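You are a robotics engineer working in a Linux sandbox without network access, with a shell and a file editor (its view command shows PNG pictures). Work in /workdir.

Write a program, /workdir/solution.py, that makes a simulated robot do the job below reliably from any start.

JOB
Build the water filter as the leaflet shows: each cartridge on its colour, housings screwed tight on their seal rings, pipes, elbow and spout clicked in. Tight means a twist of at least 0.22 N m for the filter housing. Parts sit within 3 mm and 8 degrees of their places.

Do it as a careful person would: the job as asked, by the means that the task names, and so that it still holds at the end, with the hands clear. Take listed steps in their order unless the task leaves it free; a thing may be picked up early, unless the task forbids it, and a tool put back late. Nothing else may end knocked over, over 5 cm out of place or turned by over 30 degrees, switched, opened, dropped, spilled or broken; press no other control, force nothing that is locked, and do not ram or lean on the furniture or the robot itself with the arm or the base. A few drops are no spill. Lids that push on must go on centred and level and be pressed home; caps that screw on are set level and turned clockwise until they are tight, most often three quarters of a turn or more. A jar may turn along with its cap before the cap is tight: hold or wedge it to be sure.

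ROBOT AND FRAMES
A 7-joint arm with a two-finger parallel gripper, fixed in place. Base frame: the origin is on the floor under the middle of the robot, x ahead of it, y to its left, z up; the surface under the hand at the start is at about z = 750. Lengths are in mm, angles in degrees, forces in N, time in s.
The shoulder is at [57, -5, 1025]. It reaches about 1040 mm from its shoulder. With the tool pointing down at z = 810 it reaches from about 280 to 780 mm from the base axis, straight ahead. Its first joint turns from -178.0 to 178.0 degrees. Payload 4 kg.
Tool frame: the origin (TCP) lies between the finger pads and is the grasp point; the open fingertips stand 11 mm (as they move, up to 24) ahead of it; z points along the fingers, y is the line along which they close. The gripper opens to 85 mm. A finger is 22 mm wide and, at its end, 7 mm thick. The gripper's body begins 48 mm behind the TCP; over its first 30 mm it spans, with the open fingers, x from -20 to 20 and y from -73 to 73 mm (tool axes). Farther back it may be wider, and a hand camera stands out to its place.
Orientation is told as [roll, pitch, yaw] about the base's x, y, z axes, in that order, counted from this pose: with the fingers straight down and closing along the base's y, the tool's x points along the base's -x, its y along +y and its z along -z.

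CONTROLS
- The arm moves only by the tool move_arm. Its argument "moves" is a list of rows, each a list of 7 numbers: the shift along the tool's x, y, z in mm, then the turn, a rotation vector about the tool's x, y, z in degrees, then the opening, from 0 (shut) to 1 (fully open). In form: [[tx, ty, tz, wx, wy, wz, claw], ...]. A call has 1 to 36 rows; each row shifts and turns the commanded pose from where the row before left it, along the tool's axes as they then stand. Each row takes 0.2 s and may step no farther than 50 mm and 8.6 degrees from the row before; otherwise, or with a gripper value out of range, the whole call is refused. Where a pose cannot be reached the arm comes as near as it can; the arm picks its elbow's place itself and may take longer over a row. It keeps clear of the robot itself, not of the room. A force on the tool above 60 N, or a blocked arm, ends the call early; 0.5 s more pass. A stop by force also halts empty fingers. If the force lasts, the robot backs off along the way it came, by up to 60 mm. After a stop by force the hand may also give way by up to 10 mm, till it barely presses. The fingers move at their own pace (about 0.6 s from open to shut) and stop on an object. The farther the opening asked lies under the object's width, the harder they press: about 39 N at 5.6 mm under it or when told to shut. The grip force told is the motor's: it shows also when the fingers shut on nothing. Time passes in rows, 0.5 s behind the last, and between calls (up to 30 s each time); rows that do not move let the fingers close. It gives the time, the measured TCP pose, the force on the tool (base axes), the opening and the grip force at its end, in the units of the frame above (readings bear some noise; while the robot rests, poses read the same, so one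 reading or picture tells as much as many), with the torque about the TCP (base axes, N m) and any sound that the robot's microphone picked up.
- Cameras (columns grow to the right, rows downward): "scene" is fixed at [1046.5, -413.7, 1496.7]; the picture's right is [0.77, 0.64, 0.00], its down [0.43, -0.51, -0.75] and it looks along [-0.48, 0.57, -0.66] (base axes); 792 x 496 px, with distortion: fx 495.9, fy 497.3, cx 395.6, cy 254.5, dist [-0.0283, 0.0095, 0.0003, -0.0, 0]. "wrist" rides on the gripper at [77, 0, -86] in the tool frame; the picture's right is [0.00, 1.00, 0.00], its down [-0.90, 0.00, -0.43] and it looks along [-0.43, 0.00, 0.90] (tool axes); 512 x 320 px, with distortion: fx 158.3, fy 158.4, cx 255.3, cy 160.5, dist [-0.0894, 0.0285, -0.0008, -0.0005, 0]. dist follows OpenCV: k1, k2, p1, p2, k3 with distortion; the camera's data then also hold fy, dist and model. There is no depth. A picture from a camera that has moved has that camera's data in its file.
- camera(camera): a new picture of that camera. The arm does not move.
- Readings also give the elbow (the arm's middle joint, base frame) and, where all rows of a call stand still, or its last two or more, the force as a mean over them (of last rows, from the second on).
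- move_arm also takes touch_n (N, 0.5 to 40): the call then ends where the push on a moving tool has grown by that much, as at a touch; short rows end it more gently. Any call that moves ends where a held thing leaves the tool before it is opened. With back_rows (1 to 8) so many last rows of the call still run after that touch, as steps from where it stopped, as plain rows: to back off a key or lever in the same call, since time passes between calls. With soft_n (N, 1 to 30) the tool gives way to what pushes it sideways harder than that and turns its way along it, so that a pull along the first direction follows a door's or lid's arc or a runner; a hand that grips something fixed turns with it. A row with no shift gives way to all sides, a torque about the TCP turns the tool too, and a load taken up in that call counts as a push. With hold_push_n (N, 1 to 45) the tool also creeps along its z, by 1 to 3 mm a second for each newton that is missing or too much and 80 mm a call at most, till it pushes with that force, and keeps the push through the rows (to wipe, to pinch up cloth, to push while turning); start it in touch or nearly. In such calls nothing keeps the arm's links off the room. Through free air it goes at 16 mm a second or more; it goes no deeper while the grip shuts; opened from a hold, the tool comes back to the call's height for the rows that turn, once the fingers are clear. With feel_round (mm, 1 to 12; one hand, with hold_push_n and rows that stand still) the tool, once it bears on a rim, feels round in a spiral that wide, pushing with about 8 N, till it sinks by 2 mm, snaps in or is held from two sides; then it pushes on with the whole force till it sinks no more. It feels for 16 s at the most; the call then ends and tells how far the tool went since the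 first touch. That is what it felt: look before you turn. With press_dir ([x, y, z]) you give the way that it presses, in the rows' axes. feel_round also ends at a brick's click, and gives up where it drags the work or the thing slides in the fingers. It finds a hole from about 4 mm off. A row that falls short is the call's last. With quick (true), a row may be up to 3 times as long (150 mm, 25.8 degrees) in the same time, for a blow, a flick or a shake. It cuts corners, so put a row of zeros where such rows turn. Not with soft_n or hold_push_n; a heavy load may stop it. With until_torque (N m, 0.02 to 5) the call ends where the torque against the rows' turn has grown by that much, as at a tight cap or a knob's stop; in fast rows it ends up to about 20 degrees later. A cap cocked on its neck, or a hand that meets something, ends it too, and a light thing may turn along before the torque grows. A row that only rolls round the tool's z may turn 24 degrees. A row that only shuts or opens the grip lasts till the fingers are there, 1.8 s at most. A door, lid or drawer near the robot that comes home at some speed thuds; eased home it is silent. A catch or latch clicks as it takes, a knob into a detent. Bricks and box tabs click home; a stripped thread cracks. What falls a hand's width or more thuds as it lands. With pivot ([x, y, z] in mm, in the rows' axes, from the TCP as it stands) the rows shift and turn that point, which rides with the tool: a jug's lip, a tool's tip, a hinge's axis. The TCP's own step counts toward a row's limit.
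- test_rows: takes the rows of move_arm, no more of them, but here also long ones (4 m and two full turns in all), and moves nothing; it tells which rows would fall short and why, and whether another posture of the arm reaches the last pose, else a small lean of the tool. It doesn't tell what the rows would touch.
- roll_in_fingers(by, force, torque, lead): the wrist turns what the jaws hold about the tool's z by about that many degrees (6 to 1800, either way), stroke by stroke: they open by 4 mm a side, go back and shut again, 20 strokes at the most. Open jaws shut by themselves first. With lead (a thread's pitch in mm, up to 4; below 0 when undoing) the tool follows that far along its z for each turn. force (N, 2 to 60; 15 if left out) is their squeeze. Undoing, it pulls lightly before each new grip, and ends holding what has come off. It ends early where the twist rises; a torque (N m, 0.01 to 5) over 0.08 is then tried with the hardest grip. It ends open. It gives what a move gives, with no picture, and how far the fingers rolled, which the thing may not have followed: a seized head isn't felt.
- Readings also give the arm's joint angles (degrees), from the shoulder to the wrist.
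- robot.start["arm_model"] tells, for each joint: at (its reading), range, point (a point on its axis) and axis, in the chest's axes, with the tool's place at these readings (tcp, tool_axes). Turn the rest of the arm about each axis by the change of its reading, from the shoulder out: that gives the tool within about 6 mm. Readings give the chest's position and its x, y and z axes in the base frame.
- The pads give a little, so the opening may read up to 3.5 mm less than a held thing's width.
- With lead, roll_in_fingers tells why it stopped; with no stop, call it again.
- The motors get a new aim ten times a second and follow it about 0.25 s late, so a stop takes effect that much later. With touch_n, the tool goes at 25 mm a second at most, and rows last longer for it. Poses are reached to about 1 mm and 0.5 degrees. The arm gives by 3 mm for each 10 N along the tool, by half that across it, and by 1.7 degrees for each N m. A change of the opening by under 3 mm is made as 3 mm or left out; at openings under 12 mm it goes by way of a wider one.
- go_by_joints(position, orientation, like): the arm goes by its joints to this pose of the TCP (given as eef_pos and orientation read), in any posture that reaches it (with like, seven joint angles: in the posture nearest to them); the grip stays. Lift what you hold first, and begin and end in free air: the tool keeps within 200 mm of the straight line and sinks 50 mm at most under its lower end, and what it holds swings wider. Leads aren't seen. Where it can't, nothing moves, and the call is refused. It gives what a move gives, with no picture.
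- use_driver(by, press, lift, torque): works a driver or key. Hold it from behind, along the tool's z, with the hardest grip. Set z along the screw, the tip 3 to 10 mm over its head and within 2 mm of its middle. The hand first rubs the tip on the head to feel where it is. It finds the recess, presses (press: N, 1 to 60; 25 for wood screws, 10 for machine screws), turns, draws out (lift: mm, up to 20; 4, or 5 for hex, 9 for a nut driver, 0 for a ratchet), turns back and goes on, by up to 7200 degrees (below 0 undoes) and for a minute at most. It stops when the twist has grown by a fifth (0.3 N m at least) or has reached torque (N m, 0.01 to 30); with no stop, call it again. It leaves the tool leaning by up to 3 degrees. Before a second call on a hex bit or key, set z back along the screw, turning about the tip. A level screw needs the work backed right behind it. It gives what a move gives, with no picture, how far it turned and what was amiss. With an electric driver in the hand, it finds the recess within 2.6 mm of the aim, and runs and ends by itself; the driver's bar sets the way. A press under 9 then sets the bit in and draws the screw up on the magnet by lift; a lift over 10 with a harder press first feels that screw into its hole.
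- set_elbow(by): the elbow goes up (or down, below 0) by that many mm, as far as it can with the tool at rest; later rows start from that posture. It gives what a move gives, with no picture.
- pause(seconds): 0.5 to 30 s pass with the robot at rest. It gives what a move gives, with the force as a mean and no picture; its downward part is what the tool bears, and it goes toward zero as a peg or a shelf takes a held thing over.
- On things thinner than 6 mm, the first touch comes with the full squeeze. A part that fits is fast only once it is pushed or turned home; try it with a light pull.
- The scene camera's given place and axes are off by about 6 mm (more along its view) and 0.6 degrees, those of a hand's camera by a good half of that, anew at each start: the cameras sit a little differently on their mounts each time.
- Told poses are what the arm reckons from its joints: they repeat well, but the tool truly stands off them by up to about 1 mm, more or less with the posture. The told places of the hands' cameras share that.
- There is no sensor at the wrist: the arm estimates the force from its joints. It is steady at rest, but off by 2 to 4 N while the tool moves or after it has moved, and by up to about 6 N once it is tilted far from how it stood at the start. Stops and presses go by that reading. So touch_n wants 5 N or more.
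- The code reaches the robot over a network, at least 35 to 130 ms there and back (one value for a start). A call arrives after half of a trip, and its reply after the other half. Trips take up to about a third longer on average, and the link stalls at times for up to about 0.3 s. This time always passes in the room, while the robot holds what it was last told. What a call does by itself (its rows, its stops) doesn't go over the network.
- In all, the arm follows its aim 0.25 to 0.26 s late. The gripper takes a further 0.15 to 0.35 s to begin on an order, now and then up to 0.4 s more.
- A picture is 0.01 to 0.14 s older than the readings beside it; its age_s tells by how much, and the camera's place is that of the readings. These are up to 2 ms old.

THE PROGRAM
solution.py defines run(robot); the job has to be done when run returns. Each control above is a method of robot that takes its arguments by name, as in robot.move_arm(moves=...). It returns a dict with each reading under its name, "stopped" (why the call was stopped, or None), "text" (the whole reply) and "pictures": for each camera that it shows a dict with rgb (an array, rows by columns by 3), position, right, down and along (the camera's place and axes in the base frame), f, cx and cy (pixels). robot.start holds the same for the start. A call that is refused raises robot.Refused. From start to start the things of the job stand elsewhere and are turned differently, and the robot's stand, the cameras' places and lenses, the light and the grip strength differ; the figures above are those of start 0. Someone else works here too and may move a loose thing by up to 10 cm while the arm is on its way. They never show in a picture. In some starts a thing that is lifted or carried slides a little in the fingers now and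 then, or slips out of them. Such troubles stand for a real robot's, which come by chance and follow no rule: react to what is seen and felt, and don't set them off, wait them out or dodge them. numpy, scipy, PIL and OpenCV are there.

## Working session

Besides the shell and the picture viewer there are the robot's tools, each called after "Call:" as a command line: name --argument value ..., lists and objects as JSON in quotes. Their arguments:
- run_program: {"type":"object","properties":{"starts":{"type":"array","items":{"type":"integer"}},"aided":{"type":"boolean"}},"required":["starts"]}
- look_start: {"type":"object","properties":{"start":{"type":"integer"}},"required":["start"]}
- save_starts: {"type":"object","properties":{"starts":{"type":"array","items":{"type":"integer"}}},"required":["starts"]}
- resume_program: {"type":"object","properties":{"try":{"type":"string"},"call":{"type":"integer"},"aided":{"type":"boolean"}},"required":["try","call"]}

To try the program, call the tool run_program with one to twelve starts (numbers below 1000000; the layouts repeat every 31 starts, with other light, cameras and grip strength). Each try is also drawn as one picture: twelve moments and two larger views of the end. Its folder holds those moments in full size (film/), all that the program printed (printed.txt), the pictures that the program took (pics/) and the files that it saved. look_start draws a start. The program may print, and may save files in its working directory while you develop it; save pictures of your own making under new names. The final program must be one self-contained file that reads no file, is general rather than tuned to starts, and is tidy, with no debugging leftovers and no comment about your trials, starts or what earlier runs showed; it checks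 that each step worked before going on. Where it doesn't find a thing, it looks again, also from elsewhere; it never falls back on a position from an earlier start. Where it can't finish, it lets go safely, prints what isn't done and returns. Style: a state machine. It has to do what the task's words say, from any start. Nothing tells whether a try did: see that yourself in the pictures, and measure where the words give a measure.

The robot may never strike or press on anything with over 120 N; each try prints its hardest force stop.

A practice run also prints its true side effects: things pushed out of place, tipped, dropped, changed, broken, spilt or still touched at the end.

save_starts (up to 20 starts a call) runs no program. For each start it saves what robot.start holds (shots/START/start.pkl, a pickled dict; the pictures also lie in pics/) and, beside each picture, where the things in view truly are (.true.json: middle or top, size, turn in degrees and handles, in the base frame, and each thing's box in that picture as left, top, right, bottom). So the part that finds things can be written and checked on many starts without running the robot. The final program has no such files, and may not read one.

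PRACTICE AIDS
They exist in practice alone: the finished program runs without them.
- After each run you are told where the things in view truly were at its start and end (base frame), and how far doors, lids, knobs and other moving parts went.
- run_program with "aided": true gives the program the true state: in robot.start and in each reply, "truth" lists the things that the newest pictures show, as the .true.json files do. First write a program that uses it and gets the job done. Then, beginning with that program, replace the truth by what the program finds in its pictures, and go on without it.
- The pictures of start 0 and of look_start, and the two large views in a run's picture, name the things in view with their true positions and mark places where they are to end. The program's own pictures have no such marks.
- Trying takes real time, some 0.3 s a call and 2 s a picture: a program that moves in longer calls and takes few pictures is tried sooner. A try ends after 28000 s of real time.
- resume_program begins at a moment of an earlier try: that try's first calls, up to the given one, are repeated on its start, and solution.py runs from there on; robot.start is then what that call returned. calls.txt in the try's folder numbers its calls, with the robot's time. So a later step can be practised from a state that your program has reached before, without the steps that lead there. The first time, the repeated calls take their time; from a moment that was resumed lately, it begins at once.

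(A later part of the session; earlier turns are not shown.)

```bash
cd /workdir && cat src/d_view.py src/d_w_search.py src/e_hand.py
```

```text
# ---------------------------------------------------------------------------------------------- pictures

TRAY_TINT, WOOD_TINT = np.array([-0.215, 0.215, -0.60]), np.array([0.095, -0.30, -0.32])


def tints(rgb):
    """Per pixel: log red/green, log blue/green and log brightness."""
    logs = np.log(cv2.GaussianBlur(rgb.astype(np.float32), (0, 0), 0.6) + 4)
    return np.dstack([logs[..., 0] - logs[..., 1], logs[..., 2] - logs[..., 1], logs.mean(2)])


def white_point(tint):
    """The tint that white has in a picture, judged by the tray; None if too little of that shows.

    Whatever the colour cast, the hues of the tray, the table and white things lie the same way to each other.
    """
    pixels = tint[::2, ::2].reshape(-1, 3)
    pixels = pixels[pixels[:, 2] > 3.4]
    hues, casts = KDTree(pixels[::4, :2]), lattice(*[np.linspace(-0.3, 0.3, 31)] * 2, [0])[:, :2]
    counts = [hues.query_ball_point(casts + hue, 0.04, return_length=True) for hue in (TRAY_TINT[:2], WOOD_TINT[:2], (0, 0))]
    likelihood = np.log(np.array(counts) + 15).T @ [1.5, 1, 1] - (casts ** 2).sum(1) / 0.2 ** 2
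    guess = TRAY_TINT[:2] + casts[likelihood.argmax()]
    for width in (0.1, 0.07, 0.05):
        near = pixels[np.linalg.norm(pixels[:, :2] - guess[:2], axis=1) < width]
        if len(near) < 600:
            return None
        guess = np.median(near, axis=0)
    return guess - TRAY_TINT


class View:
    """A picture with its camera model and, per pixel, how well it matches each colour."""

    def __init__(self, picture, whites):
        """whites: the white points of this camera's pictures so far; this one's is added."""
        self.told = pose(np.array([picture['right'], picture['down'], picture['along']]).T, picture['position'])
        self.told[:3, :3] = Rotation.from_matrix(self.told[:3, :3]).as_matrix()
        self.pose = self.told
        self.focus = np.array([picture['f'], picture.get('fy', picture['f'])])
        self.centre = np.array([picture['cx'], picture['cy']])
        self.lens = np.array(picture.get('dist', np.zeros(5)), float)
        self.rgb = np.array(picture['rgb'], np.uint8)
        self.free = np.ones(self.rgb.shape[:2], np.uint8)
        self.screens = []  # (shape, pose) of solids that hide what lies behind them
        tint = tints(self.rgb)
        own = white_point(tint)
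        if own is not None:
            whites.append(own)
        self.white = np.median(whites, axis=0) if whites else np.array([-0.04, 0.03, 5.0])
        if own is not None:
            self.white[2] = (self.white[2] + own[2]) / 2
        red, blue, light = np.moveaxis(tint - self.white.astype(np.float32), 2, 0)
        hue = np.hypot(red, blue + 0.02)
        neutral = ramp(hue, 0.22, 0.12)
        slate = ramp(np.hypot(red - TRAY_TINT[0], blue - TRAY_TINT[1]), 0.14, 0.08)
        wood = ramp(np.hypot(red - WOOD_TINT[0], blue - WOOD_TINT[1]), 0.14, 0.08)
        blend = np.minimum(*(cv2.dilate(cv2.erode(match, np.ones((3, 3))), np.ones((7, 7))) for match in (slate, wood)))  # looks grey
        self.match = {
            WHITE: neutral * ramp(light, -0.85, -0.45),
            PALE: neutral * ramp(light, -1.4, -1.0),
            GREY: neutral * ramp(light, -1.6, -1.3) * ramp(light, -0.15, -0.45),
            BLACK: ramp(hue, 0.27, 0.17) * ramp(light, -0.55, -0.85),
            CHROME: np.maximum(ramp(hue, 0.24, 0.12) * ramp(light, -1.2, -0.7) * (1 - blend), ramp(light, -0.12, 0.1) * (1 - wood)),
            BLUE: ramp(blue, 0.28, 0.42),
            GREEN: ramp(red, -0.12, -0.28) * ramp(blue, 0.08, -0.08),
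            RED: ramp(red, 0.14, 0.32),
            SLATE: slate,
            GROUND: np.maximum(slate, wood),
            SHADE: ramp(light, -0.1, -1.2),
        }

    def project(self, points, camera=None):
        """The pixels of points; those that the lens cannot show land far outside the picture."""
        camera = self.pose if camera is None else camera
        local = (points - camera[:3, 3]) @ camera[:3, :3]
        depth = np.maximum(local[..., 2], 1e-3)
        x, y = np.clip(local[..., 0] / depth, -3, 3), np.clip(local[..., 1] / depth, -3, 3)
        k1, k2, p1, p2, k3 = self.lens
        rr = x * x + y * y
        capped = np.minimum(rr, 3.6)
        scale = 1 + capped * (k1 + capped * (k2 + capped * k3))
        return np.stack([x * scale + 2 * p1 * x * y + p2 * (rr + 2 * x * x),
                         y * scale + 2 * p2 * x * y + p1 * (rr + 2 * y * y)], -1) * self.focus + self.centre

    def rays(self, pixels):
        matrix = np.array([[self.focus[0], 0, self.centre[0]], [0, self.focus[1], self.centre[1]], [0, 0, 1]])
        flat = cv2.undistortPointsIter(np.reshape(pixels, (-1, 1, 2)).astype(float), matrix, self.lens, None, None,
                                       (cv2.TERM_CRITERIA_COUNT, 12, 0))[:, 0]
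        return unit(np.c_[flat, np.ones(len(flat))]) @ self.pose[:3, :3].T

    @staticmethod
    def sample(image, pixels):
        """An image's values at an array (rows, columns, 2) of pixels; zero outside it."""
        return cv2.remap(image, pixels.astype(np.float32), None, cv2.INTER_LINEAR)

    def shows(self, pixels):
        return self.sample(self.free, pixels) > 0

    def without(self, pieces, screens=()):
        """The same view with the pixels left out that convex pieces (arrays of points) cover."""
        view = copy(self)
        view.free, view.screens = self.free.copy(), list(screens)
        for points in pieces:
            points = points[(points - self.pose[:3, 3]) @ self.pose[:3, 2] > 5]
            if len(points):
                outline = cv2.convexHull(np.int32(self.project(points) * 8))
                cv2.fillConvexPoly(view.free, outline, 0, shift=3)
                cv2.polylines(view.free, [outline], True, 0, 2, shift=3)
        return view


# ---------------------------------------------------------------------------------------------- fitting

FAR, NEAR = (6, 5, 4, 3, 2, 2), (4, 3, 2, 2)  # how many pixels away the edges are sought, round after round

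# weights: how clearly an edge was found; contrasts: how well the colours on its two sides can be told apart
Edges = namedtuple('Edges', 'view points pixels normals weights contrasts sections')

# support: the share of the sought edges that was found in place, where those that cannot show count little;
# proof: the same share, where they count fully, only edges with a change of colour are taken as found, and the colours must fit
Fit = namedtuple('Fit', 'pose support proof sought')


def visible_contours(view, shape, T):
    """Points where the shape's colour should end in a view: places, pixels, outward normals, rods and the colours beyond."""
    eye = apply(inverse(T), view.pose[:3, 3])
    pixel_size = np.linalg.norm(eye - shape.middle) / view.focus[0]
    points, tangents, rods = shape.contours(eye, max(2.0 * pixel_size, shape.reach / 40))
    colours = shape.colour[rods]
    depth = np.linalg.norm(points - eye, axis=1)
    aside = unit(np.cross(tangents, points - eye)) * (depth / view.focus[0])[:, None]
    probes = [shape.cast(eye, unit(points + step * aside - eye))[1] for step in (-1.5, -0.4, 0.4, 1.5)]
    keep = (probes[0] == probes[1]) & (probes[2] == probes[3]) & (probes[1] != probes[2])
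    keep &= shape.cast(eye, unit(points - eye))[0] > depth - 3
    for (screen, place), step in product(view.screens, (-1.5, 1.5)):
        relative = inverse(place) @ T
        keep &= screen.cast(apply(relative, eye), unit(points + step * aside - eye) @ relative[:3, :3].T)[0] > depth - 1.5
    flip = probes[2] == colours
    keep &= (flip | (probes[1] == colours)) & (colours < SHADE)
    beyond = np.where(flip, probes[1], probes[2])[keep]
    aside = np.where(flip[:, None], -aside, aside)[keep]
    points, tangents, rods = points[keep], tangents[keep], rods[keep]
    world = apply(T, points)
    pixels = view.project(world)
    along = unit(view.project(apply(T, points + 0.1 * tangents)) - pixels)
    normals = along[:, ::-1] * [1, -1]
    normals *= np.sign(((view.project(apply(T, points + aside)) - pixels) * normals).sum(1))[:, None]
    keep = np.ones(len(points), bool)
    if len(points):
        keep = view.shows(pixels[:, None] + normals[:, None] * [[-2], [2]]).all(1)
    return points[keep], pixels[keep], normals[keep], rods[keep], beyond[keep]


def find_edges(view, shape, T, reach):
    """Search across the shape's expected contours, up to `reach` pixels, for the true ones."""
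    points, pixels, normals, rods, beyond = visible_contours(view, shape, T)
    colours, sections = shape.colour[rods], shape.section[rods]
    if not len(points):
        return Edges(view, points, pixels, normals, np.zeros(0), np.zeros(0), sections)
    steps = np.arange(-2 * reach - 6, 2 * reach + 7) / 2
    lines = pixels[:, None] + steps[None, :, None] * normals[:, None]
    along = normals[:, None, ::-1] * [1, -1]
    image = view.rgb.astype(np.float32) / np.exp(view.white[2])
    profile = sum(view.sample(image, lines + side * along) for side in (-0.8, 0, 0.8)) / 3
    on_white = (colours == CHROME) & (view.sample(view.match[WHITE], lines[:, -8:]).min(1) > 0.6)
    shiny = (colours == CHROME) & ~on_white
    profile[shiny] *= 0.55 / (profile[shiny].mean(2, keepdims=True) + 0.02)  # highlights would outshine the true edges
    change = np.zeros_like(profile)
    change[:, 1:-1] = profile[:, 2:] - profile[:, :-2]
    grey = change.mean(2, keepdims=True)
    slope = np.sqrt(grey[..., 0] ** 2 + 4 * ((change - grey) ** 2).sum(2))
    inside = np.zeros(lines.shape[:2], np.float32)
    for colour in np.unique(colours):
        inside[colours == colour] = view.sample(view.match[colour], lines[colours == colour])
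    if (beyond == SHADE).any():
        inside[beyond == SHADE] = 1 - view.sample(view.match[SHADE], lines[beyond == SHADE])
    if on_white.any():
        inside[on_white] = np.minimum(2 * view.sample(view.match[SHADE], lines[on_white]), 1)
    inner, outer = (cv2.filter2D(inside, -1, np.array([[1] * 4 + [0] * 7], np.float32)[:, ::side] / 4) for side in (1, -1))
    alike = np.minimum(inner, outer)
    score = np.sqrt(slope) * (inner - alike) + 0.3 * np.sqrt(np.maximum(slope - 0.08, 0)) * alike
    mirrors = shiny & (np.abs(shape.axis[rods] @ T[2, :3]) > 0.8)  # upright chrome takes the colours of the ground
    score[mirrors] = np.maximum(score[mirrors], 0.4 * np.sqrt(np.maximum(slope[mirrors] - 0.04, 0)))
    score *= view.shows(lines) * (np.abs(steps) <= reach)
    best = (score * np.exp(-0.5 * (steps / reach) ** 2)).argmax(1)
    rows = np.arange(len(points))
    best = np.clip(best, 3, len(steps) - 4)
    strength = score[rows, best]
    best += slope[rows[:, None], best[:, None] + np.arange(-2, 3)].argmax(1) - 2
    before, peak, after = (slope[rows, best + k] for k in (-1, 0, 1))
    offset = steps[best] + 0.25 * np.clip((before - after) / np.minimum(before - 2 * peak + after, -1e-6), -1, 1)
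    contrasts = ramp(alike[:, len(steps) // 2], 0.9, 0.6)
    return Edges(view, points, pixels + offset[:, None] * normals, normals, ramp(strength, 0.02, 0.15), contrasts, sections)


def edge_errors(edges, T, camera=None):
    return ((edges.view.project(apply(T, edges.points), camera) - edges.pixels) * edges.normals).sum(1)


def softened(errors, scale):
    """Errors whose squares grow only slowly beyond `scale`, so that false edges count little."""
    return np.sign(errors) * scale * np.sqrt(np.log1p((errors / scale) ** 2))


def colour_share(shape, T, views):
    """How much of the shape's picture has the colours that it should have."""
    points, matches = np.vstack(shape.cores), [np.zeros(1)]
    for view in views:
        eye, pixels = apply(inverse(T), view.pose[:3, 3]), view.project(apply(T, points))[None]
        colours = np.where(view.shows(pixels)[0], shape.cast(eye, unit(points - eye))[1], NOTHING)
        matches += [view.sample(view.match[colour], pixels)[0, colours == colour] for colour in set(shape.colour) - {SHADE, CLEAR}]
    return np.concatenate(matches).mean()


def fit_pose(shape, guess, views, slack, reaches=FAR, frame=None, nudge=np.zeros(6)):
    """Fit a shape to its edges in the views.

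    slack tells how far the pose is expected to differ from the guess: shifts along and turns about the axes of
    `frame` (by default level, at the shape's middle). The search begins `nudge` away from the guess.
    """
    frame = shift(apply(guess, shape.middle)) if frame is None else frame
    relative, slack = inverse(frame) @ guess, np.r_[slack, 0.6 if CHROME in shape.colour else 0.15]
    state = np.r_[nudge, 0.0]  # the last entry is how much wider than the shape its picture is, in pixels
    found = []

    def errors(state):
        T = frame @ twist(state) @ relative
        return np.concatenate([edge_errors(edges, T) + state[6] for edges in found])

    for reach in reaches:
        found = [find_edges(view, shape, frame @ twist(state) @ relative, reach) for view in views]
        weights = np.concatenate([edges.weights for edges in found])
        if np.count_nonzero(weights) < 6:
            return Fit(guess, 0.0, 0.0, len(weights))
        for _ in range(3):
            now = errors(state)
            slopes = np.array([(errors(state + step) - now) / 0.05 for step in 0.05 * np.eye(7)]).T
            trust = weights / (1 + (now / (0.25 * reach)) ** 2) / 0.6 ** 2
            stiffness = (slopes.T * trust) @ slopes + np.diag(slack ** -2.0)
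            state = state - np.linalg.solve(stiffness, (slopes.T * trust) @ now + state / slack ** 2)
    sections, contrasts = np.concatenate([edges.sections for edges in found]), np.concatenate([edges.contrasts for edges in found])
    agreeing = np.sqrt(weights) * (np.abs(errors(state)) < 1.0)

    def share(hits, counts):
        """The share of hits, held down by the section that has the fewest."""
        overall = hits.sum() / counts.sum()
        return float(np.sqrt(overall * ((np.bincount(sections, hits) + 3 * overall) / (np.bincount(sections, counts) + 3)).min()))

    T = frame @ twist(state) @ relative
    proof = share(agreeing * contrasts, np.ones(len(agreeing))) * ramp(colour_share(shape, T, views), 0.55, 0.82)
    return Fit(T, share(agreeing, np.maximum(agreeing, 0.25 + 0.75 * contrasts)), proof, len(agreeing))


# ---------------------------------------------------------------------------------------------- searching

Marks = namedtuple('Marks', 'points colour wanted weight', defaults=[1.0])
Guess = namedtuple('Guess', 'score pose')


class Evidence:
    """How well the views agree that a colour is at the places of a level grid, at any height."""

    LEVEL, COARSE = 6.0, 4

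    def __init__(self, views, centre, half, step=3.0, unseen=()):
        """unseen: for some colours, the evidence at places that no view shows; it is none for the others."""
        self.views, self.step, self.unseen = views, step, dict(unseen)
        self.cells = int(np.ceil(2 * half / step / self.COARSE))
        self.size = self.cells * self.COARSE
        self.corner = np.asarray(centre)[:2] - step * (self.size - 1) / 2
        self.known = {}

    def layer(self, colour, level):
        if (colour, level) not in self.known:
            ticks = (np.arange(self.cells) * self.COARSE + (self.COARSE - 1) / 2) * self.step
            points = lattice(ticks + self.corner[0], ticks + self.corner[1], [level * self.LEVEL]).reshape(self.cells, -1, 3)
            total, weight = np.zeros((2, self.size, self.size), np.float32)
            for view in self.views:
                nearness = (300 / np.linalg.norm(points - view.pose[:3, 3], axis=2)) ** 4
                fine = cv2.resize(np.dstack([view.project(points), nearness]).astype(np.float32), (self.size, self.size))
                trust = fine[..., 2] * view.shows(fine[..., :2])
                total += trust * view.sample(view.match[colour], fine[..., :2])
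                weight += trust
            self.known[colour, level] = (total + 1e-3 * self.unseen.get(colour, 0)) / (weight + 1e-3)
        return self.known[colour, level]

    def scores(self, pattern, yaw):
        """How well a pattern of marks, turned by yaw, fits with its origin at each place of the grid."""
        score = np.ones((self.size, self.size), np.float32)
        for marks in pattern:
            total = np.zeros_like(score)
            points = apply(turn(Z, yaw), marks.points) / [self.step, self.step, self.LEVEL]
            for i, j, level in np.rint(points).astype(int):
                to, source = (tuple(slice(max(0, k), max(0, self.size + min(0, k))) for k in (sign * i, sign * j)) for sign in (-1, 1))
                total[to] += self.layer(marks.colour, level)[source]
            share = np.clip(total / len(points), 0, 1)
            score *= (share if marks.wanted else 1 - share) ** marks.weight
        return score

    def search(self, pattern, yaws, count=1, apart=20.0):
        """The best guesses, some way apart, for the pattern's pose."""
        best, best_yaw = np.zeros((2, self.size, self.size), np.float32)
        for yaw in yaws:
            score = self.scores(pattern, yaw)
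            best_yaw[score > best] = yaw
            best = np.maximum(best, score)
        guesses = []
        for _ in range(count):
            i, j = np.unravel_index(best.argmax(), best.shape)
            place = shift(*(self.corner + self.step * np.array([i, j])), 0) @ turn(Z, best_yaw[i, j])
            guesses.append(Guess(float(best[i, j]), place))
            cv2.circle(best, (int(j), int(i)), int(apart / self.step), 0, -1)
        return guesses


def thinned(points, count):
    """A few of the points, spread out evenly."""
    chosen, gap = [], np.linalg.norm(points - points.mean(0), axis=1)
    for _ in range(min(count, len(points))):
        chosen.append(points[gap.argmax()])
        gap = np.minimum(gap, np.linalg.norm(points - chosen[-1], axis=1)) if len(chosen) > 1 else np.linalg.norm(points - chosen[0], axis=1)
    return np.array(chosen)


def pattern_of(shape, rest, around):
    """Marks for a shape that rests in a pose: its colours within it, and another colour round it."""
    cores = {}
    for rod, core in zip(shape.rods, shape.cores):
        if rod.colour != CLEAR and not (shape is HOUSING and rod.bore):
            cores.setdefault(rod.colour, []).append(apply(rest, core))
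    pattern = [Marks(thinned(np.vstack(lines), 20), colour, True) for colour, lines in cores.items()]
    main = max(pattern, key=lambda marks: len(marks.points))
    ticks = np.arange(-shape.reach - 15, shape.reach + 15, 2.0)
    plane = lattice(ticks, ticks, [np.median(main.points[:, 2])])
    gap = KDTree(apply(rest, shape.skin)[:, :2]).query(plane[:, :2])[0]
    outside = shape.distance(apply(inverse(rest), plane)) > 0
    border = thinned(plane[(gap > 8) & (gap < 11) & outside], 20)
    sides = np.array_split(border[np.argsort(np.arctan2(border[:, 1], border[:, 0]))], 4)
    return pattern + [Marks(side, around, True, 0.25) for side in sides]


def resting(shape, orientation, floor):
    """The shape's pose when it rests in an orientation on a floor, with its middle over the origin."""
    lowest = apply(orientation, shape.skin)[:, 2].min()
    return shift(*-apply(orientation, shape.middle)[:2], floor - lowest) @ orientation


def best_views(views, points, count):
    """The views that show most of the points, from nearest by."""
    shares = {view: view.shows(view.project(points[None])).mean() for view in views}
    showing = [view for view in views if shares[view] > 0.25]
    return sorted(showing, key=lambda view: np.linalg.norm(view.pose[:3, 3] - points.mean(0)) / np.sqrt(shares[view]))[:count]


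# ---------------------------------------------------------------------------------------------- the hand

FULL_WIDTH, SHUT = 85.0, 2.5


def fingertip(width):
    """How far the fingertips stand ahead of the TCP: the fingers swing forward as they close."""
    return 11 + 0.95 * (np.sqrt(57.15 ** 2 - (width / 2 - 4.9) ** 2) - 43.04)


def finger_boxes(width):
    """Boxes (lowest corner, highest corner) round both fingers in the tool frame; the pads come first."""
    half, tip = width / 2, fingertip(width)
    boxes = []
    for x, inner, outer, back, front in (
            (11, half, half + 7.5, tip - 20, tip),
            (7.5, half + 5, half + 12.5, tip - 20, tip - 4),
            (11, half, half + 13, tip - 38, tip - 20),
            (14, half + 2, half + 22, tip - 46, tip - 34),
            (20, half + 2, half + 32, tip - 60, tip - 42),
            (20, min(half + 2, 0.5 * half + 6), max(half + 32, 58 + 0.3 * half), -95, tip - 60)):
        boxes += [((-x, inner, back), (x, outer, front)), ((-x, -outer, back), (x, -inner, front))]
    return np.array(boxes)


BODY_BOXES = np.array([
    ((-22, -38, -100), (22, 38, -60)),       # palm
    ((-40, -42, -150), (40, 42, -96)),       # gripper housing
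    ((-47, -47, -340), (47, 47, -140)),      # wrist
    ((60, -22, -122), (100, 22, -78)),       # hand camera
    ((30, -15, -140), (80, 15, -102)),       # its bracket
    ((30, -48, -200), (90, 48, -143)),       # sensor head on the wrist
    ((-60, -26, -140), (-30, 26, -88)),      # block opposite the camera
], float)


def hand_boxes(width):
    return np.vstack([finger_boxes(width), BODY_BOXES])


BOX_MARGINS = np.repeat([1.0, 0.3, 2.0, 3.0, 4.0, 5.0, 8.0], [2] * 6 + [len(BODY_BOXES)])
OWN_MARGINS = np.repeat([-0.5, 5.0], [12, len(BODY_BOXES)])  # toward the part that the hand comes for


def box_corners(boxes):
    picks = np.array([[i, j, k] for i in (0, 1) for j in (0, 1) for k in (0, 1)])
    return boxes[:, picks, np.arange(3)]


def box_distance(boxes, points):
    """The distance from each box to the nearest of the points; negative if one is inside."""
    if not len(points):
        return np.full(len(boxes), np.inf)
    gap = np.maximum(boxes[:, None, 0] - points, points - boxes[:, None, 1])
    return (np.linalg.norm(np.maximum(gap, 0), axis=2) + np.minimum(gap.max(2), 0)).min(1)


def mask_hand(view, tool, width):
    """Mark the pixels that the hand covers."""
    view.free[:] = 1
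    for corners in box_corners(np.vstack([finger_boxes(width), BODY_BOXES[:1]])):
        points = np.vstack([(corners[:, None] * (1 - k) + corners * k).reshape(-1, 3) for k in (0, 0.25, 0.5)])
        outline = cv2.convexHull(np.int32(view.project(apply(tool, points)) * 8))
        cv2.fillConvexPoly(view.free, outline, 0, shift=3)
    view.free = cv2.erode(view.free, np.ones((3, 3), np.uint8))
```

```bash
cd /workdir && cat src/f_arm.py src/g_kinds.py
```

```text
# ---------------------------------------------------------------------------------------------- the arm

POINTING_DOWN = np.diag([-1.0, 1.0, -1.0])
ROWS_PER_CALL = 36
SWIVELS = np.array([0, 15, -15, 30, -30, 45, -45, 60, -60])


class Trouble(Exception):
    """A step did not go as planned; the state machine decides what to do next."""


def spin(axis, angles):
    """Rotation matrices about one coordinate axis."""
    angles = np.radians(np.atleast_1d(angles))
    i, j = (axis + 1) % 3, (axis + 2) % 3
    out = np.zeros((len(angles), 3, 3))
    out[:, axis, axis] = 1
    out[:, i, i] = out[:, j, j] = np.cos(angles)
    out[:, j, i], out[:, i, j] = np.sin(angles), -np.sin(angles)
    return out


class Kinematics:
    """The arm as a ball-jointed shoulder, an elbow and a ball-jointed wrist; good to about 2 degrees."""

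    def __init__(self, start):
        model = start['arm_model']
        points = np.array(model['point'])
        self.shoulder = np.array(start['chest position']) + [*points[0, :2], points[1, 2]]
        self.upper, self.fore, self.hand = np.linalg.norm(np.diff([*points[1::2], model['tcp']], axis=0), axis=1)
        self.low, self.high = np.array(model['range']).T
        self.span = self.upper + self.fore - 8

    def stretch(self, T):
        """How far the wrist is from the shoulder."""
        return np.linalg.norm(T[..., :3, 3] - self.hand * T[..., :3, 2] - self.shoulder, axis=-1)

    def within_reach(self, T):
        """The pose, drawn in level toward the robot as far as the arm's length and its wrist's range demand."""
        wrist = T[:3, 3] - self.hand * T[:3, 2] - self.shoulder
        allowed = np.sqrt(max((self.span - 5) ** 2 - wrist[2] ** 2, 0))
        inward = -heading(bearing(wrist))
        drawn = [shift((max(0.0, np.hypot(*wrist[:2]) - allowed) + more) * inward) @ T for more in range(0, 180, 30)]
        return next((each for each in drawn if self.postures(each)[1].any()), drawn[0])

    def postures(self, T):
        """Joint angles for a pose, one row for each swivel of the elbow; and which rows are within range."""
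        distance = self.stretch(T)
        if not 250 < distance < self.span:
            return np.zeros((len(SWIVELS), 7)), np.zeros(len(SWIVELS), bool)
        wrist = T[:3, 3] - self.hand * T[:3, 2] - self.shoulder
        line = wrist / distance
        up = unit(Z - line * line[2])
        along = (self.upper ** 2 - self.fore ** 2 + distance ** 2) / (2 * distance)
        swivel = np.radians(SWIVELS)[:, None]
        elbow = along * line + np.sqrt(self.upper ** 2 - along ** 2) * (np.cos(swivel) * up + np.sin(swivel) * np.cross(line, up))
        frame, joints = np.tile(np.eye(3), (len(SWIVELS), 1, 1)), []
        for link, sense in ((elbow / self.upper, 1), ((wrist - elbow) / self.fore, -1), (T[:3, 2] + 0 * elbow, -1)):
            local = np.einsum('nji,nj->ni', frame, link)
            swing, bend = np.degrees(np.arctan2(local[:, 1], local[:, 0])), np.degrees(np.arccos(np.clip(local[:, 2], -1, 1)))
            joints += [sense * swing, bend]
            frame = frame @ spin(2, swing) @ spin(1, bend)
        local = T[:3, 0] @ frame
        joints = np.c_[np.transpose(joints), wrap(180 - np.degrees(np.arctan2(local[:, 1], local[:, 0])))]
        margin = np.array([10, 4, 25, 4, 25, 4, 15])
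        return joints, ((joints > self.low + margin) & (joints < self.high - margin)).all(1) & (joints[:, 5] > 15)

    def solve(self, *poses):
        """Joint angles for poses that follow each other without the wrist turning over; None if there are none."""
        solved = [self.postures(T) for T in poses]
        joints, good = np.array([s[0] for s in solved]), np.array([s[1] for s in solved]).all(0)
        good &= (np.abs(np.diff(joints, axis=0)) < 120).all((0, 2))
        return joints[:, good.argmax()] if good.any() else None

    def forward(self, joints):
        """The tool's poses for rows of joint angles."""
        q = np.atleast_2d(joints).T
        upper = spin(2, q[0]) @ spin(1, q[1])
        fore = upper @ spin(2, -q[2]) @ spin(1, q[3])
        out = np.tile(np.eye(4), (q.shape[1], 1, 1))
        out[:, :3, :3] = fore @ spin(2, -q[4]) @ spin(1, q[5]) @ spin(2, 180 - q[6])
        out[:, :3, 3] = self.shoulder + self.upper * upper[..., 2] + self.fore * fore[..., 2] + self.hand * out[:, :3, 2]
        return out


def straight(start, end, step=40.0, angle=7.5):
    """Evenly spaced poses after `start` up to `end`."""
    change = untwist(inverse(start) @ end)
    count = int(max(1, np.ceil(np.linalg.norm(change[:3]) / step), np.ceil(np.linalg.norm(change[3:]) / angle)))
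    return [start @ twist(change * k / count) for k in range(1, count + 1)]


def pointing(position, azimuth, lean=0.0):
    """The tool pointing down with its camera toward a bearing, and with its fingers leaning that way."""
    return shift(position) @ turn(Z, azimuth + 180) @ pose(POINTING_DOWN) @ turn(Y, lean)


def raised(T, height):
    return shift(0, 0, height) @ T


def backed(T, distance):
    return T @ shift(0, 0, -distance)


class Arm:
    """Moves the tool through poses and keeps the latest readings.

    `tool` is the measured pose and `aim` the commanded one. At rest in free air the aim is set to the measured pose,
    so that the next move makes up for the arm's standing error.
    """

    GIVE, BEND = 0.12, 0.2  # mm for each newton: to yield to a force from the side; that the arm bends outward under a push

    def __init__(self, robot):
        self.robot = robot
        self.kinematics = Kinematics(robot.start)
        self.sounds, self.opening, self.borne = '', FULL_WIDTH, 0.0
        self.read(robot.start)

    def read(self, reply, aim=None):
        rotation = Rotation.from_euler('xyz', reply['orientation'], degrees=True).as_matrix()
        self.tool = pose(rotation @ POINTING_DOWN, reply['eef_pos'])
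        self.joints = np.array(reply['joint angles'], float)
        self.force = np.array(reply.get('mean force', reply['wrist_force']), float)
        self.torque = np.array(reply['wrist_torque'], float)
        self.width, self.stopped = reply['grip_width'], reply['stopped']
        self.aim = self.tool if aim is None or self.stopped else aim
        self.sounds += str(reply.get('heard', ''))

    def follow(self, poses, rest=0, **options):
        """Pass through the poses and stand still for some rows; tells whether the tool got there unhindered."""
        angle = 25.0 if options.get('quick') else 8.4
        poses = [T for a, b in zip([self.aim, *poses], poses) for T in straight(a, b, 48, angle)] + poses[-1:] * rest
        while poses:
            chunk, poses = poses[:ROWS_PER_CALL], poses[ROWS_PER_CALL:]
            rows = [[*untwist(inverse(a) @ b).tolist(), self.opening / FULL_WIDTH] for a, b in zip([self.aim, *chunk], chunk)]
            self.read(self.robot.move_arm(moves=rows, **options), chunk[-1])
            miss = untwist(inverse(chunk[-1]) @ self.tool)
            if self.stopped or np.linalg.norm(miss[:3]) > 10 or np.linalg.norm(miss[3:]) > 4:
                self.aim = self.aim if np.linalg.norm(self.force) > 10 else self.tool
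                return False
        return True

    def move(self, target, step=40.0, rest=0, **options):
        arrived = self.follow(straight(self.aim, target, step), rest, **options)
        brushed = self.opening > 0 and 'left the tool' in (self.stopped or '')
        return self.follow(straight(self.aim, target, step), rest, **options) if brushed else arrived

    def rise(self, height, **options):
        return self.move(raised(self.aim, height), **options)

    def set_opening(self, width):
        self.opening = float(np.clip(width, 0, FULL_WIDTH))
        self.follow([self.aim])

    def settle(self):
        """Come to rest in free air; returns the force that is read there."""
        self.read(self.robot.pause(seconds=0.5))
        self.borne = 0.0
        return self.force

    def step_under(self, load, height, push):
        """Step up or down, yield to the load's sideways part, and make up for the arm's bending under a push."""
        aside = self.GIVE * load * [1, 1, 0] * (abs(load[2]) > 2.5) + self.BEND * (self.borne - push) * heading(bearing(self.tool[:3, 3]))
        self.borne = push
        self.move(shift(aside + height * Z) @ self.aim, 4, rest=2)

    def unload(self, free):
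        """Yield until the tool hardly presses or pulls."""
        for _ in range(4):
            load = self.force - free
            if abs(load[2]) < 3:
                return
            self.step_under(load, 0.5 * (load[2] - 1), 0.0)

    def sink(self, goal, free, firmest, until):
        """Go down in short steps until the tool is so far above the goal or pushes that hard."""
        heard = len(self.sounds)
        for _ in range(24):
            load = self.force - free
            if self.tool[2, 3] - goal[2, 3] < until or load[2] > firmest or 'snap' in self.sounds[heard:]:
                break
            self.step_under(load, -3, load[2] + 2 if load[2] > 2.5 else 0.0)
        return self.tool[2, 3] - goal[2, 3] < until

    def rock(self, pivot, radius):
        """Circle round and twist a little, to ease what the tool holds into an opening."""
        circle = [about(pivot, shift(radius * heading(angle)) @ turn(Z, 1.5 * heading(2 * angle)[1])) for angle in range(0, 721, 60)]
        self.follow([T @ self.aim for T in circle] + [self.aim], rest=2)

    def go_by_joints(self, target, joints):
        angles = Rotation.from_matrix(target[:3, :3] @ POINTING_DOWN).as_euler('xyz', degrees=True)
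        try:
            self.read(self.robot.go_by_joints(position=target[:3, 3].tolist(), orientation=angles.tolist(), like=joints.tolist()))
        except self.robot.Refused:
            return False
        return not self.stopped


class Eye:
    """The hand camera, with the correction of its mount."""

    def __init__(self, arm):
        self.arm = arm
        self.whites = []
        self.told_mount = inverse(arm.tool) @ View(arm.robot.start['pictures']['wrist'], []).told
        self.correction = np.eye(4)

    @property
    def mount(self):
        return self.told_mount @ self.correction

    def look(self):
        self.arm.settle()
        view = View(self.arm.robot.camera(camera='wrist')['pictures']['wrist'], self.whites)
        view.width = self.arm.width
        self.place(view)
        return view

    def place(self, view):
        view.pose, view.tool = view.told @ self.correction, view.told @ inverse(self.told_mount)
        mask_hand(view, view.tool, view.width)

    def calibrate(self, views, base):
        """Find the mount's correction and the base's pose together, from views of the base from several sides."""
        slack = np.r_[20, 20, 0.1, 0.05, 0.05, 5, 5, 5, 8, 0.6, 0.6, 0.6, np.tile([0.3] * 3 + [0.04] * 3, len(views))]
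        state = np.zeros(len(slack))

        def cameras(state):
            return [view.told @ twist(state[6:12]) @ twist(own) for view, own in zip(views, state[12:].reshape(-1, 6))]

        for reach in (9, 7, 5, 4, 3, 2, 2):
            for view, camera in zip(views, cameras(state)):
                view.pose = camera
            found = [find_edges(view, BASE, base @ twist(state), reach) for view in views]

            def errors(state):
                return np.concatenate([softened(edge_errors(edges, base @ twist(state), camera), reach / 4) * np.sqrt(edges.weights) * 2
                                       for edges, camera in zip(found, cameras(state))] + [state / slack])

            state = least_squares(errors, state, max_nfev=5, x_scale=slack).x
        self.correction = twist(state[6:12])
        for view in views:
            self.place(view)
        return base @ twist(state)


# ---------------------------------------------------------------------------------------------- kinds of parts

Grasp = namedtuple('Grasp', 'pose width opening cost leeway', defaults=[0.0])  # pose: the tool in the part's frame
Handle = namedtuple('Handle', 'point axis width endwise cost', defaults=[False, 0.0])  # a rod, to be pinched across or by its ends
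Effort = namedtuple('Effort', 'skews play leeway')  # how widely grasps are sought, the fingers' play, and the safety margin given up
Rest = namedtuple('Rest', 'orientation period')  # a way to lie, and the yaw after which that looks the same


def pinches(closing, width, lows, tilts, depths=(11,), at=(0, 0), play=10.0, cost=0.0):
    """Grasps on an upright line of a part, closing along the bearing `closing`.

    The pads touch the line from a height in `lows` upward and pass it by one of `depths`; the tool leans by one of
    `tilts` from straight down.
    """
    across, side = heading(closing), heading(closing + 90)
    grasps = {}
    for low, tilt, depth, roll in product(lows, tilts, depths, (1, -1)):
        sine, cosine = np.sin(np.radians(abs(tilt))), np.cos(np.radians(tilt))
        ahead = min(depth - 11 * cosine, 12 * sine)
        entry = max(-ahead * sine / max(cosine, 1e-3), (ahead * cosine - 11) / max(sine, 1e-3))
        toward = side if tilt >= 0 else -side
        approach = sine * toward - cosine * Z
        tip = np.array([*at, low - entry]) + ahead * toward
        tool = pose(np.array([np.cross(roll * across, approach), roll * across, approach]).T, tip - fingertip(width) * approach)
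        grasps[low, tilt, round(ahead), roll] = Grasp(tool, width, width + play, cost + 0.25 * max(0, 9 - depth))
    return list(grasps.values())


def prods(width, point, line=0, tilts=(0, 10, -10, 20, -20, 30, -30), play=0.0, cost=0.0):
    """Ways to bear on a point from above with the lowest edges of the fingertips, which run along the bearing `line`."""
    tools = [pointing(point, line + side, tilt) @ shift(11 * np.sign(tilt), 0, -fingertip(width)) for side in (90, -90) for tilt in tilts]
    return [Grasp(tool, width, width + play, cost) for tool in tools]


@dataclass(eq=False)
class Kind:
    name: str
    shape: Shape
    count: int
    twins: list  # turns that leave the part looking the same
    rests: list
    grasps: list
    pushes: tuple = ()  # ways to press the part home
    handles: tuple = ()
    swivels: bool = False  # it can be turned in its socket

    def __post_init__(self):
        self.round = len(self.twins) > 2
        self.grasps = self.fitting(self.grasps)

    def fitting(self, grasps):
        """The grasps in which the open fingers clear the part."""
        return [grasp for grasp in grasps
                if box_distance(finger_boxes(grasp.opening), apply(inverse(grasp.pose), self.shape.skin)).min() > 1.5]

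    def squared(self, T):
        """Of a part's twin poses, the one nearest to its listed way of lying."""
        if self.round:
            return T @ turn(Z, np.degrees(np.arctan2(-T[2, 0], T[2, 1])))
        return max((T @ twin for twin in self.twins), key=lambda each: each[2, 1])

    def nearest_rest(self, T):
        return max(self.rests, key=lambda rest: rest.orientation[2, :3] @ T[2, :3])

    def lying(self, T, floor):
        """The pose in which the part comes to rest when it is let go at T."""
        T = self.squared(T)
        orientation = pose(T[:3, :3]) @ aligning(self.nearest_rest(T).orientation[2, :3], T[2, :3])
        return shift(*apply(T, self.shape.middle)[:2], 0) @ resting(self.shape, orientation, floor)

    def grasps_for(self, T, effort):
        """The standard grasps, and those on the handles that suit the way the part lies, skewed about the handles' axes."""
        grasps, down = [], -T[2, :3]
        for handle, sense, skew in product(self.handles, (1, -1), effort.skews):
            if abs(down @ handle.axis) < 0.75 and not (skew and handle.endwise):
                level = unit(np.cross(down, handle.axis))
                line = sense * (level if handle.endwise else np.array(handle.axis, float))
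                under = unit(down - line * (down @ line)) if not handle.endwise else unit(np.cross(handle.axis, level))
                frame = pose(np.array([np.cross(under, line), under, line]).T, handle.point) @ turn(Z, skew)
                for tilt, depth in product((35, 45, 60, 75, 90)[:5 if sense > 0 else 4], (3.5, 6.5) if skew else DEPTHS[:2]):
                    half = min(11, depth / max(np.sin(np.radians(2 * tilt)), 1e-3))
                    pinched = pinches(0, handle.width, (-half,), (tilt,), (depth,), play=8 if skew else 10, cost=handle.cost + 0.8 + abs(skew) / 20)
                    grasps += [grasp._replace(pose=frame @ grasp.pose) for grasp in pinched if grasp.pose[1, 0] < 0.3]
        return [grasp._replace(opening=min(grasp.opening, grasp.width + effort.play), leeway=effort.leeway)
                for grasp in self.grasps + self.fitting(grasps)]


def turns(count):
    return [turn(Z, 360 * k / count) for k in range(count)]


UPRIGHT = np.eye(4)
LEANS = np.arange(0, 91, 15)
BOTH_WAYS = np.arange(-90, 91, 15)
DEPTHS = (4.5, 6.5, 11)
RING_WALL = (26.65, 0)
SKEWS = (0, 7, -7, 14, -14, 25, -25)
PLAIN, SKEWED, CRAMPED = Effort((0,), 14, 0.0), Effort(SKEWS, 14, 0.0), Effort(SKEWS, 5, 1.2)

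PIPES = Kind('pipe', PIPE, 2, turns(2), [Rest(UPRIGHT, 180), Rest(turn(X, 90), 360)],
             pinches(0, 56, (19,), LEANS, DEPTHS) + pinches(90, 15.8, (19,), (-30, -15, 0, 15, 30), at=(20, 0), cost=5),
             prods(33, (0, 0, 37), play=6),
             [Handle((0, 0, 23), X, 56, True)] + [Handle((x, 0, 10), Z, 15.8) for x in (-20, 20)]
             + [Handle((x, 0, 18.5), Z, 37, True) for x in (-20, 20)])
ELBOWS = Kind('elbow', ELBOW, 1, turns(1), [Rest(turn(X, 90), 360), Rest(turn(X, -90), 360), Rest(UPRIGHT, 360)],
              pinches(90, 15.8, (19,), (-45, -30, -15, 0, 15, 30, 45))
              + pinches(0, 36.9, (20,), BOTH_WAYS, DEPTHS, at=(-10.5, 0), cost=0.3),
              [push for line in (0, 45, 90, 135) for push in prods(0, (0, 0, 37), line)],
              [Handle((0, 0, 9), Z, 15.8), Handle((0, 0, 15), Z, 15.8), Handle((-21, 0, 29), X, 15),
               Handle((0, 0, 18.5), Z, 37, True), Handle((-10.5, 0, 29), X, 36.9, True)], swivels=True)
SPOUTS = Kind('spout', SPOUT, 1, turns(1), [Rest(turn(Y, 92.4), 360), Rest(turn(Y, -92.4), 360), Rest(UPRIGHT, 360)],
              [grasp for depth, cost in ((4.5, 1.6), (6.5, 0.6), (8.5, 0), (11, 0))
               for grasp in pinches(90, 18, (20,), BOTH_WAYS, (depth,), cost=cost)]
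              + pinches(90, 10, (60,), BOTH_WAYS, DEPTHS, play=14, cost=0.5) + pinches(90, 10, (80,), BOTH_WAYS, DEPTHS, play=14, cost=1)
              + pinches(0, 10, (80, 100), BOTH_WAYS, play=14, cost=1),
              [grasp._replace(width=0) for closing in range(0, 180, 30) for grasp in pinches(closing, 10, (43,), BOTH_WAYS, play=14)],
              [Handle((0, 0, 25), Z, 18)] + [Handle((0, 0, z), Z, 10) for z in (60, 90)]
              + [Handle(np.add(a, b) / 2, unit(np.subtract(b, a)), width, cost=width / 2.5)
                 for a, b, width in zip(HOOK, HOOK[1:], (13, 14, 10, 17, 16, 11))],
              swivels=True)
RINGS = Kind('seal ring', RING, 3, turns(24), [Rest(UPRIGHT, 1)],
             pinches(0, 6.8, (0.7,), (0,), at=RING_WALL, play=14)
             + pinches(0, 6.8, (1.3,), (0,), at=RING_WALL, play=14, cost=0.5)
             + pinches(0, 6.8, (2.0,), (-12, 12), (6,), at=RING_WALL, play=14, cost=2))
CARTRIDGES = [Kind(name, shape, 1, turns(24) + [shift(0, 0, 100) @ turn(X, 180) @ twin for twin in turns(24)],
                   [Rest(UPRIGHT, 1), Rest(turn(X, 90), 180)],
                   pinches(0, 38.6, (75,), LEANS, play=14) + pinches(0, 38.6, (45,), (75, 90), play=14)
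                   + pinches(0, 38.6, (75,), (45, 60, 90), (4,)) + pinches(0, 38.6, (45,), (90,), (4,)))
              for name, shape in (('sediment cartridge', SEDIMENT), ('carbon cartridge', CARBON), ('mineral cartridge', MINERAL))]
HOUSINGS = Kind('housing', HOUSING, 3, turns(24), [Rest(UPRIGHT, 1), Rest(turn(X, 90), 360)],
                pinches(0, 33.8, (113,), (0, 10, 20), play=14) + pinches(0, 33.8, (115,), (30, 38, 45, 52, 60), play=14)
                + pinches(0, 53.6, (60,), (60, 75, 90), (5, 11), play=12, cost=1),
                handles=[Handle((0, 0, 30), Z, 53.6, cost=1), Handle((0, 0, 75), Z, 53.6), Handle((0, 0, 117), Z, 33.8, cost=2)])
KINDS = [HOUSINGS, *CARTRIDGES, RINGS, PIPES, ELBOWS, SPOUTS]

# Ways to press on a ring that stands high on its +x side: round the neck, and outside the neck's rim.
STRADDLES = [push for line in (0, 30, -30, 60, -60, 90) for push in prods(49.5, (0, 0, 5), line, play=14.5, cost=abs(line) / 30)]
WIPES = ([Grasp(about((25.2, 0, 16), turn(Y, -lean)) @ push.pose, 0, 0, cost, 1.0)
          for lean, cost in ((18, 0), (12, 3)) for push in prods(0, (32.2, 0, 16), 0, [0])]
         + prods(0, (32.2, 0, 16), 0, (0, 10, -10, 20, -20), cost=6)
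         + prods(0, (25.6, 0, 16), 90, (10, -10), cost=6) + prods(0, (26.3, 0, 16), 90, (20, -20), cost=6))
```

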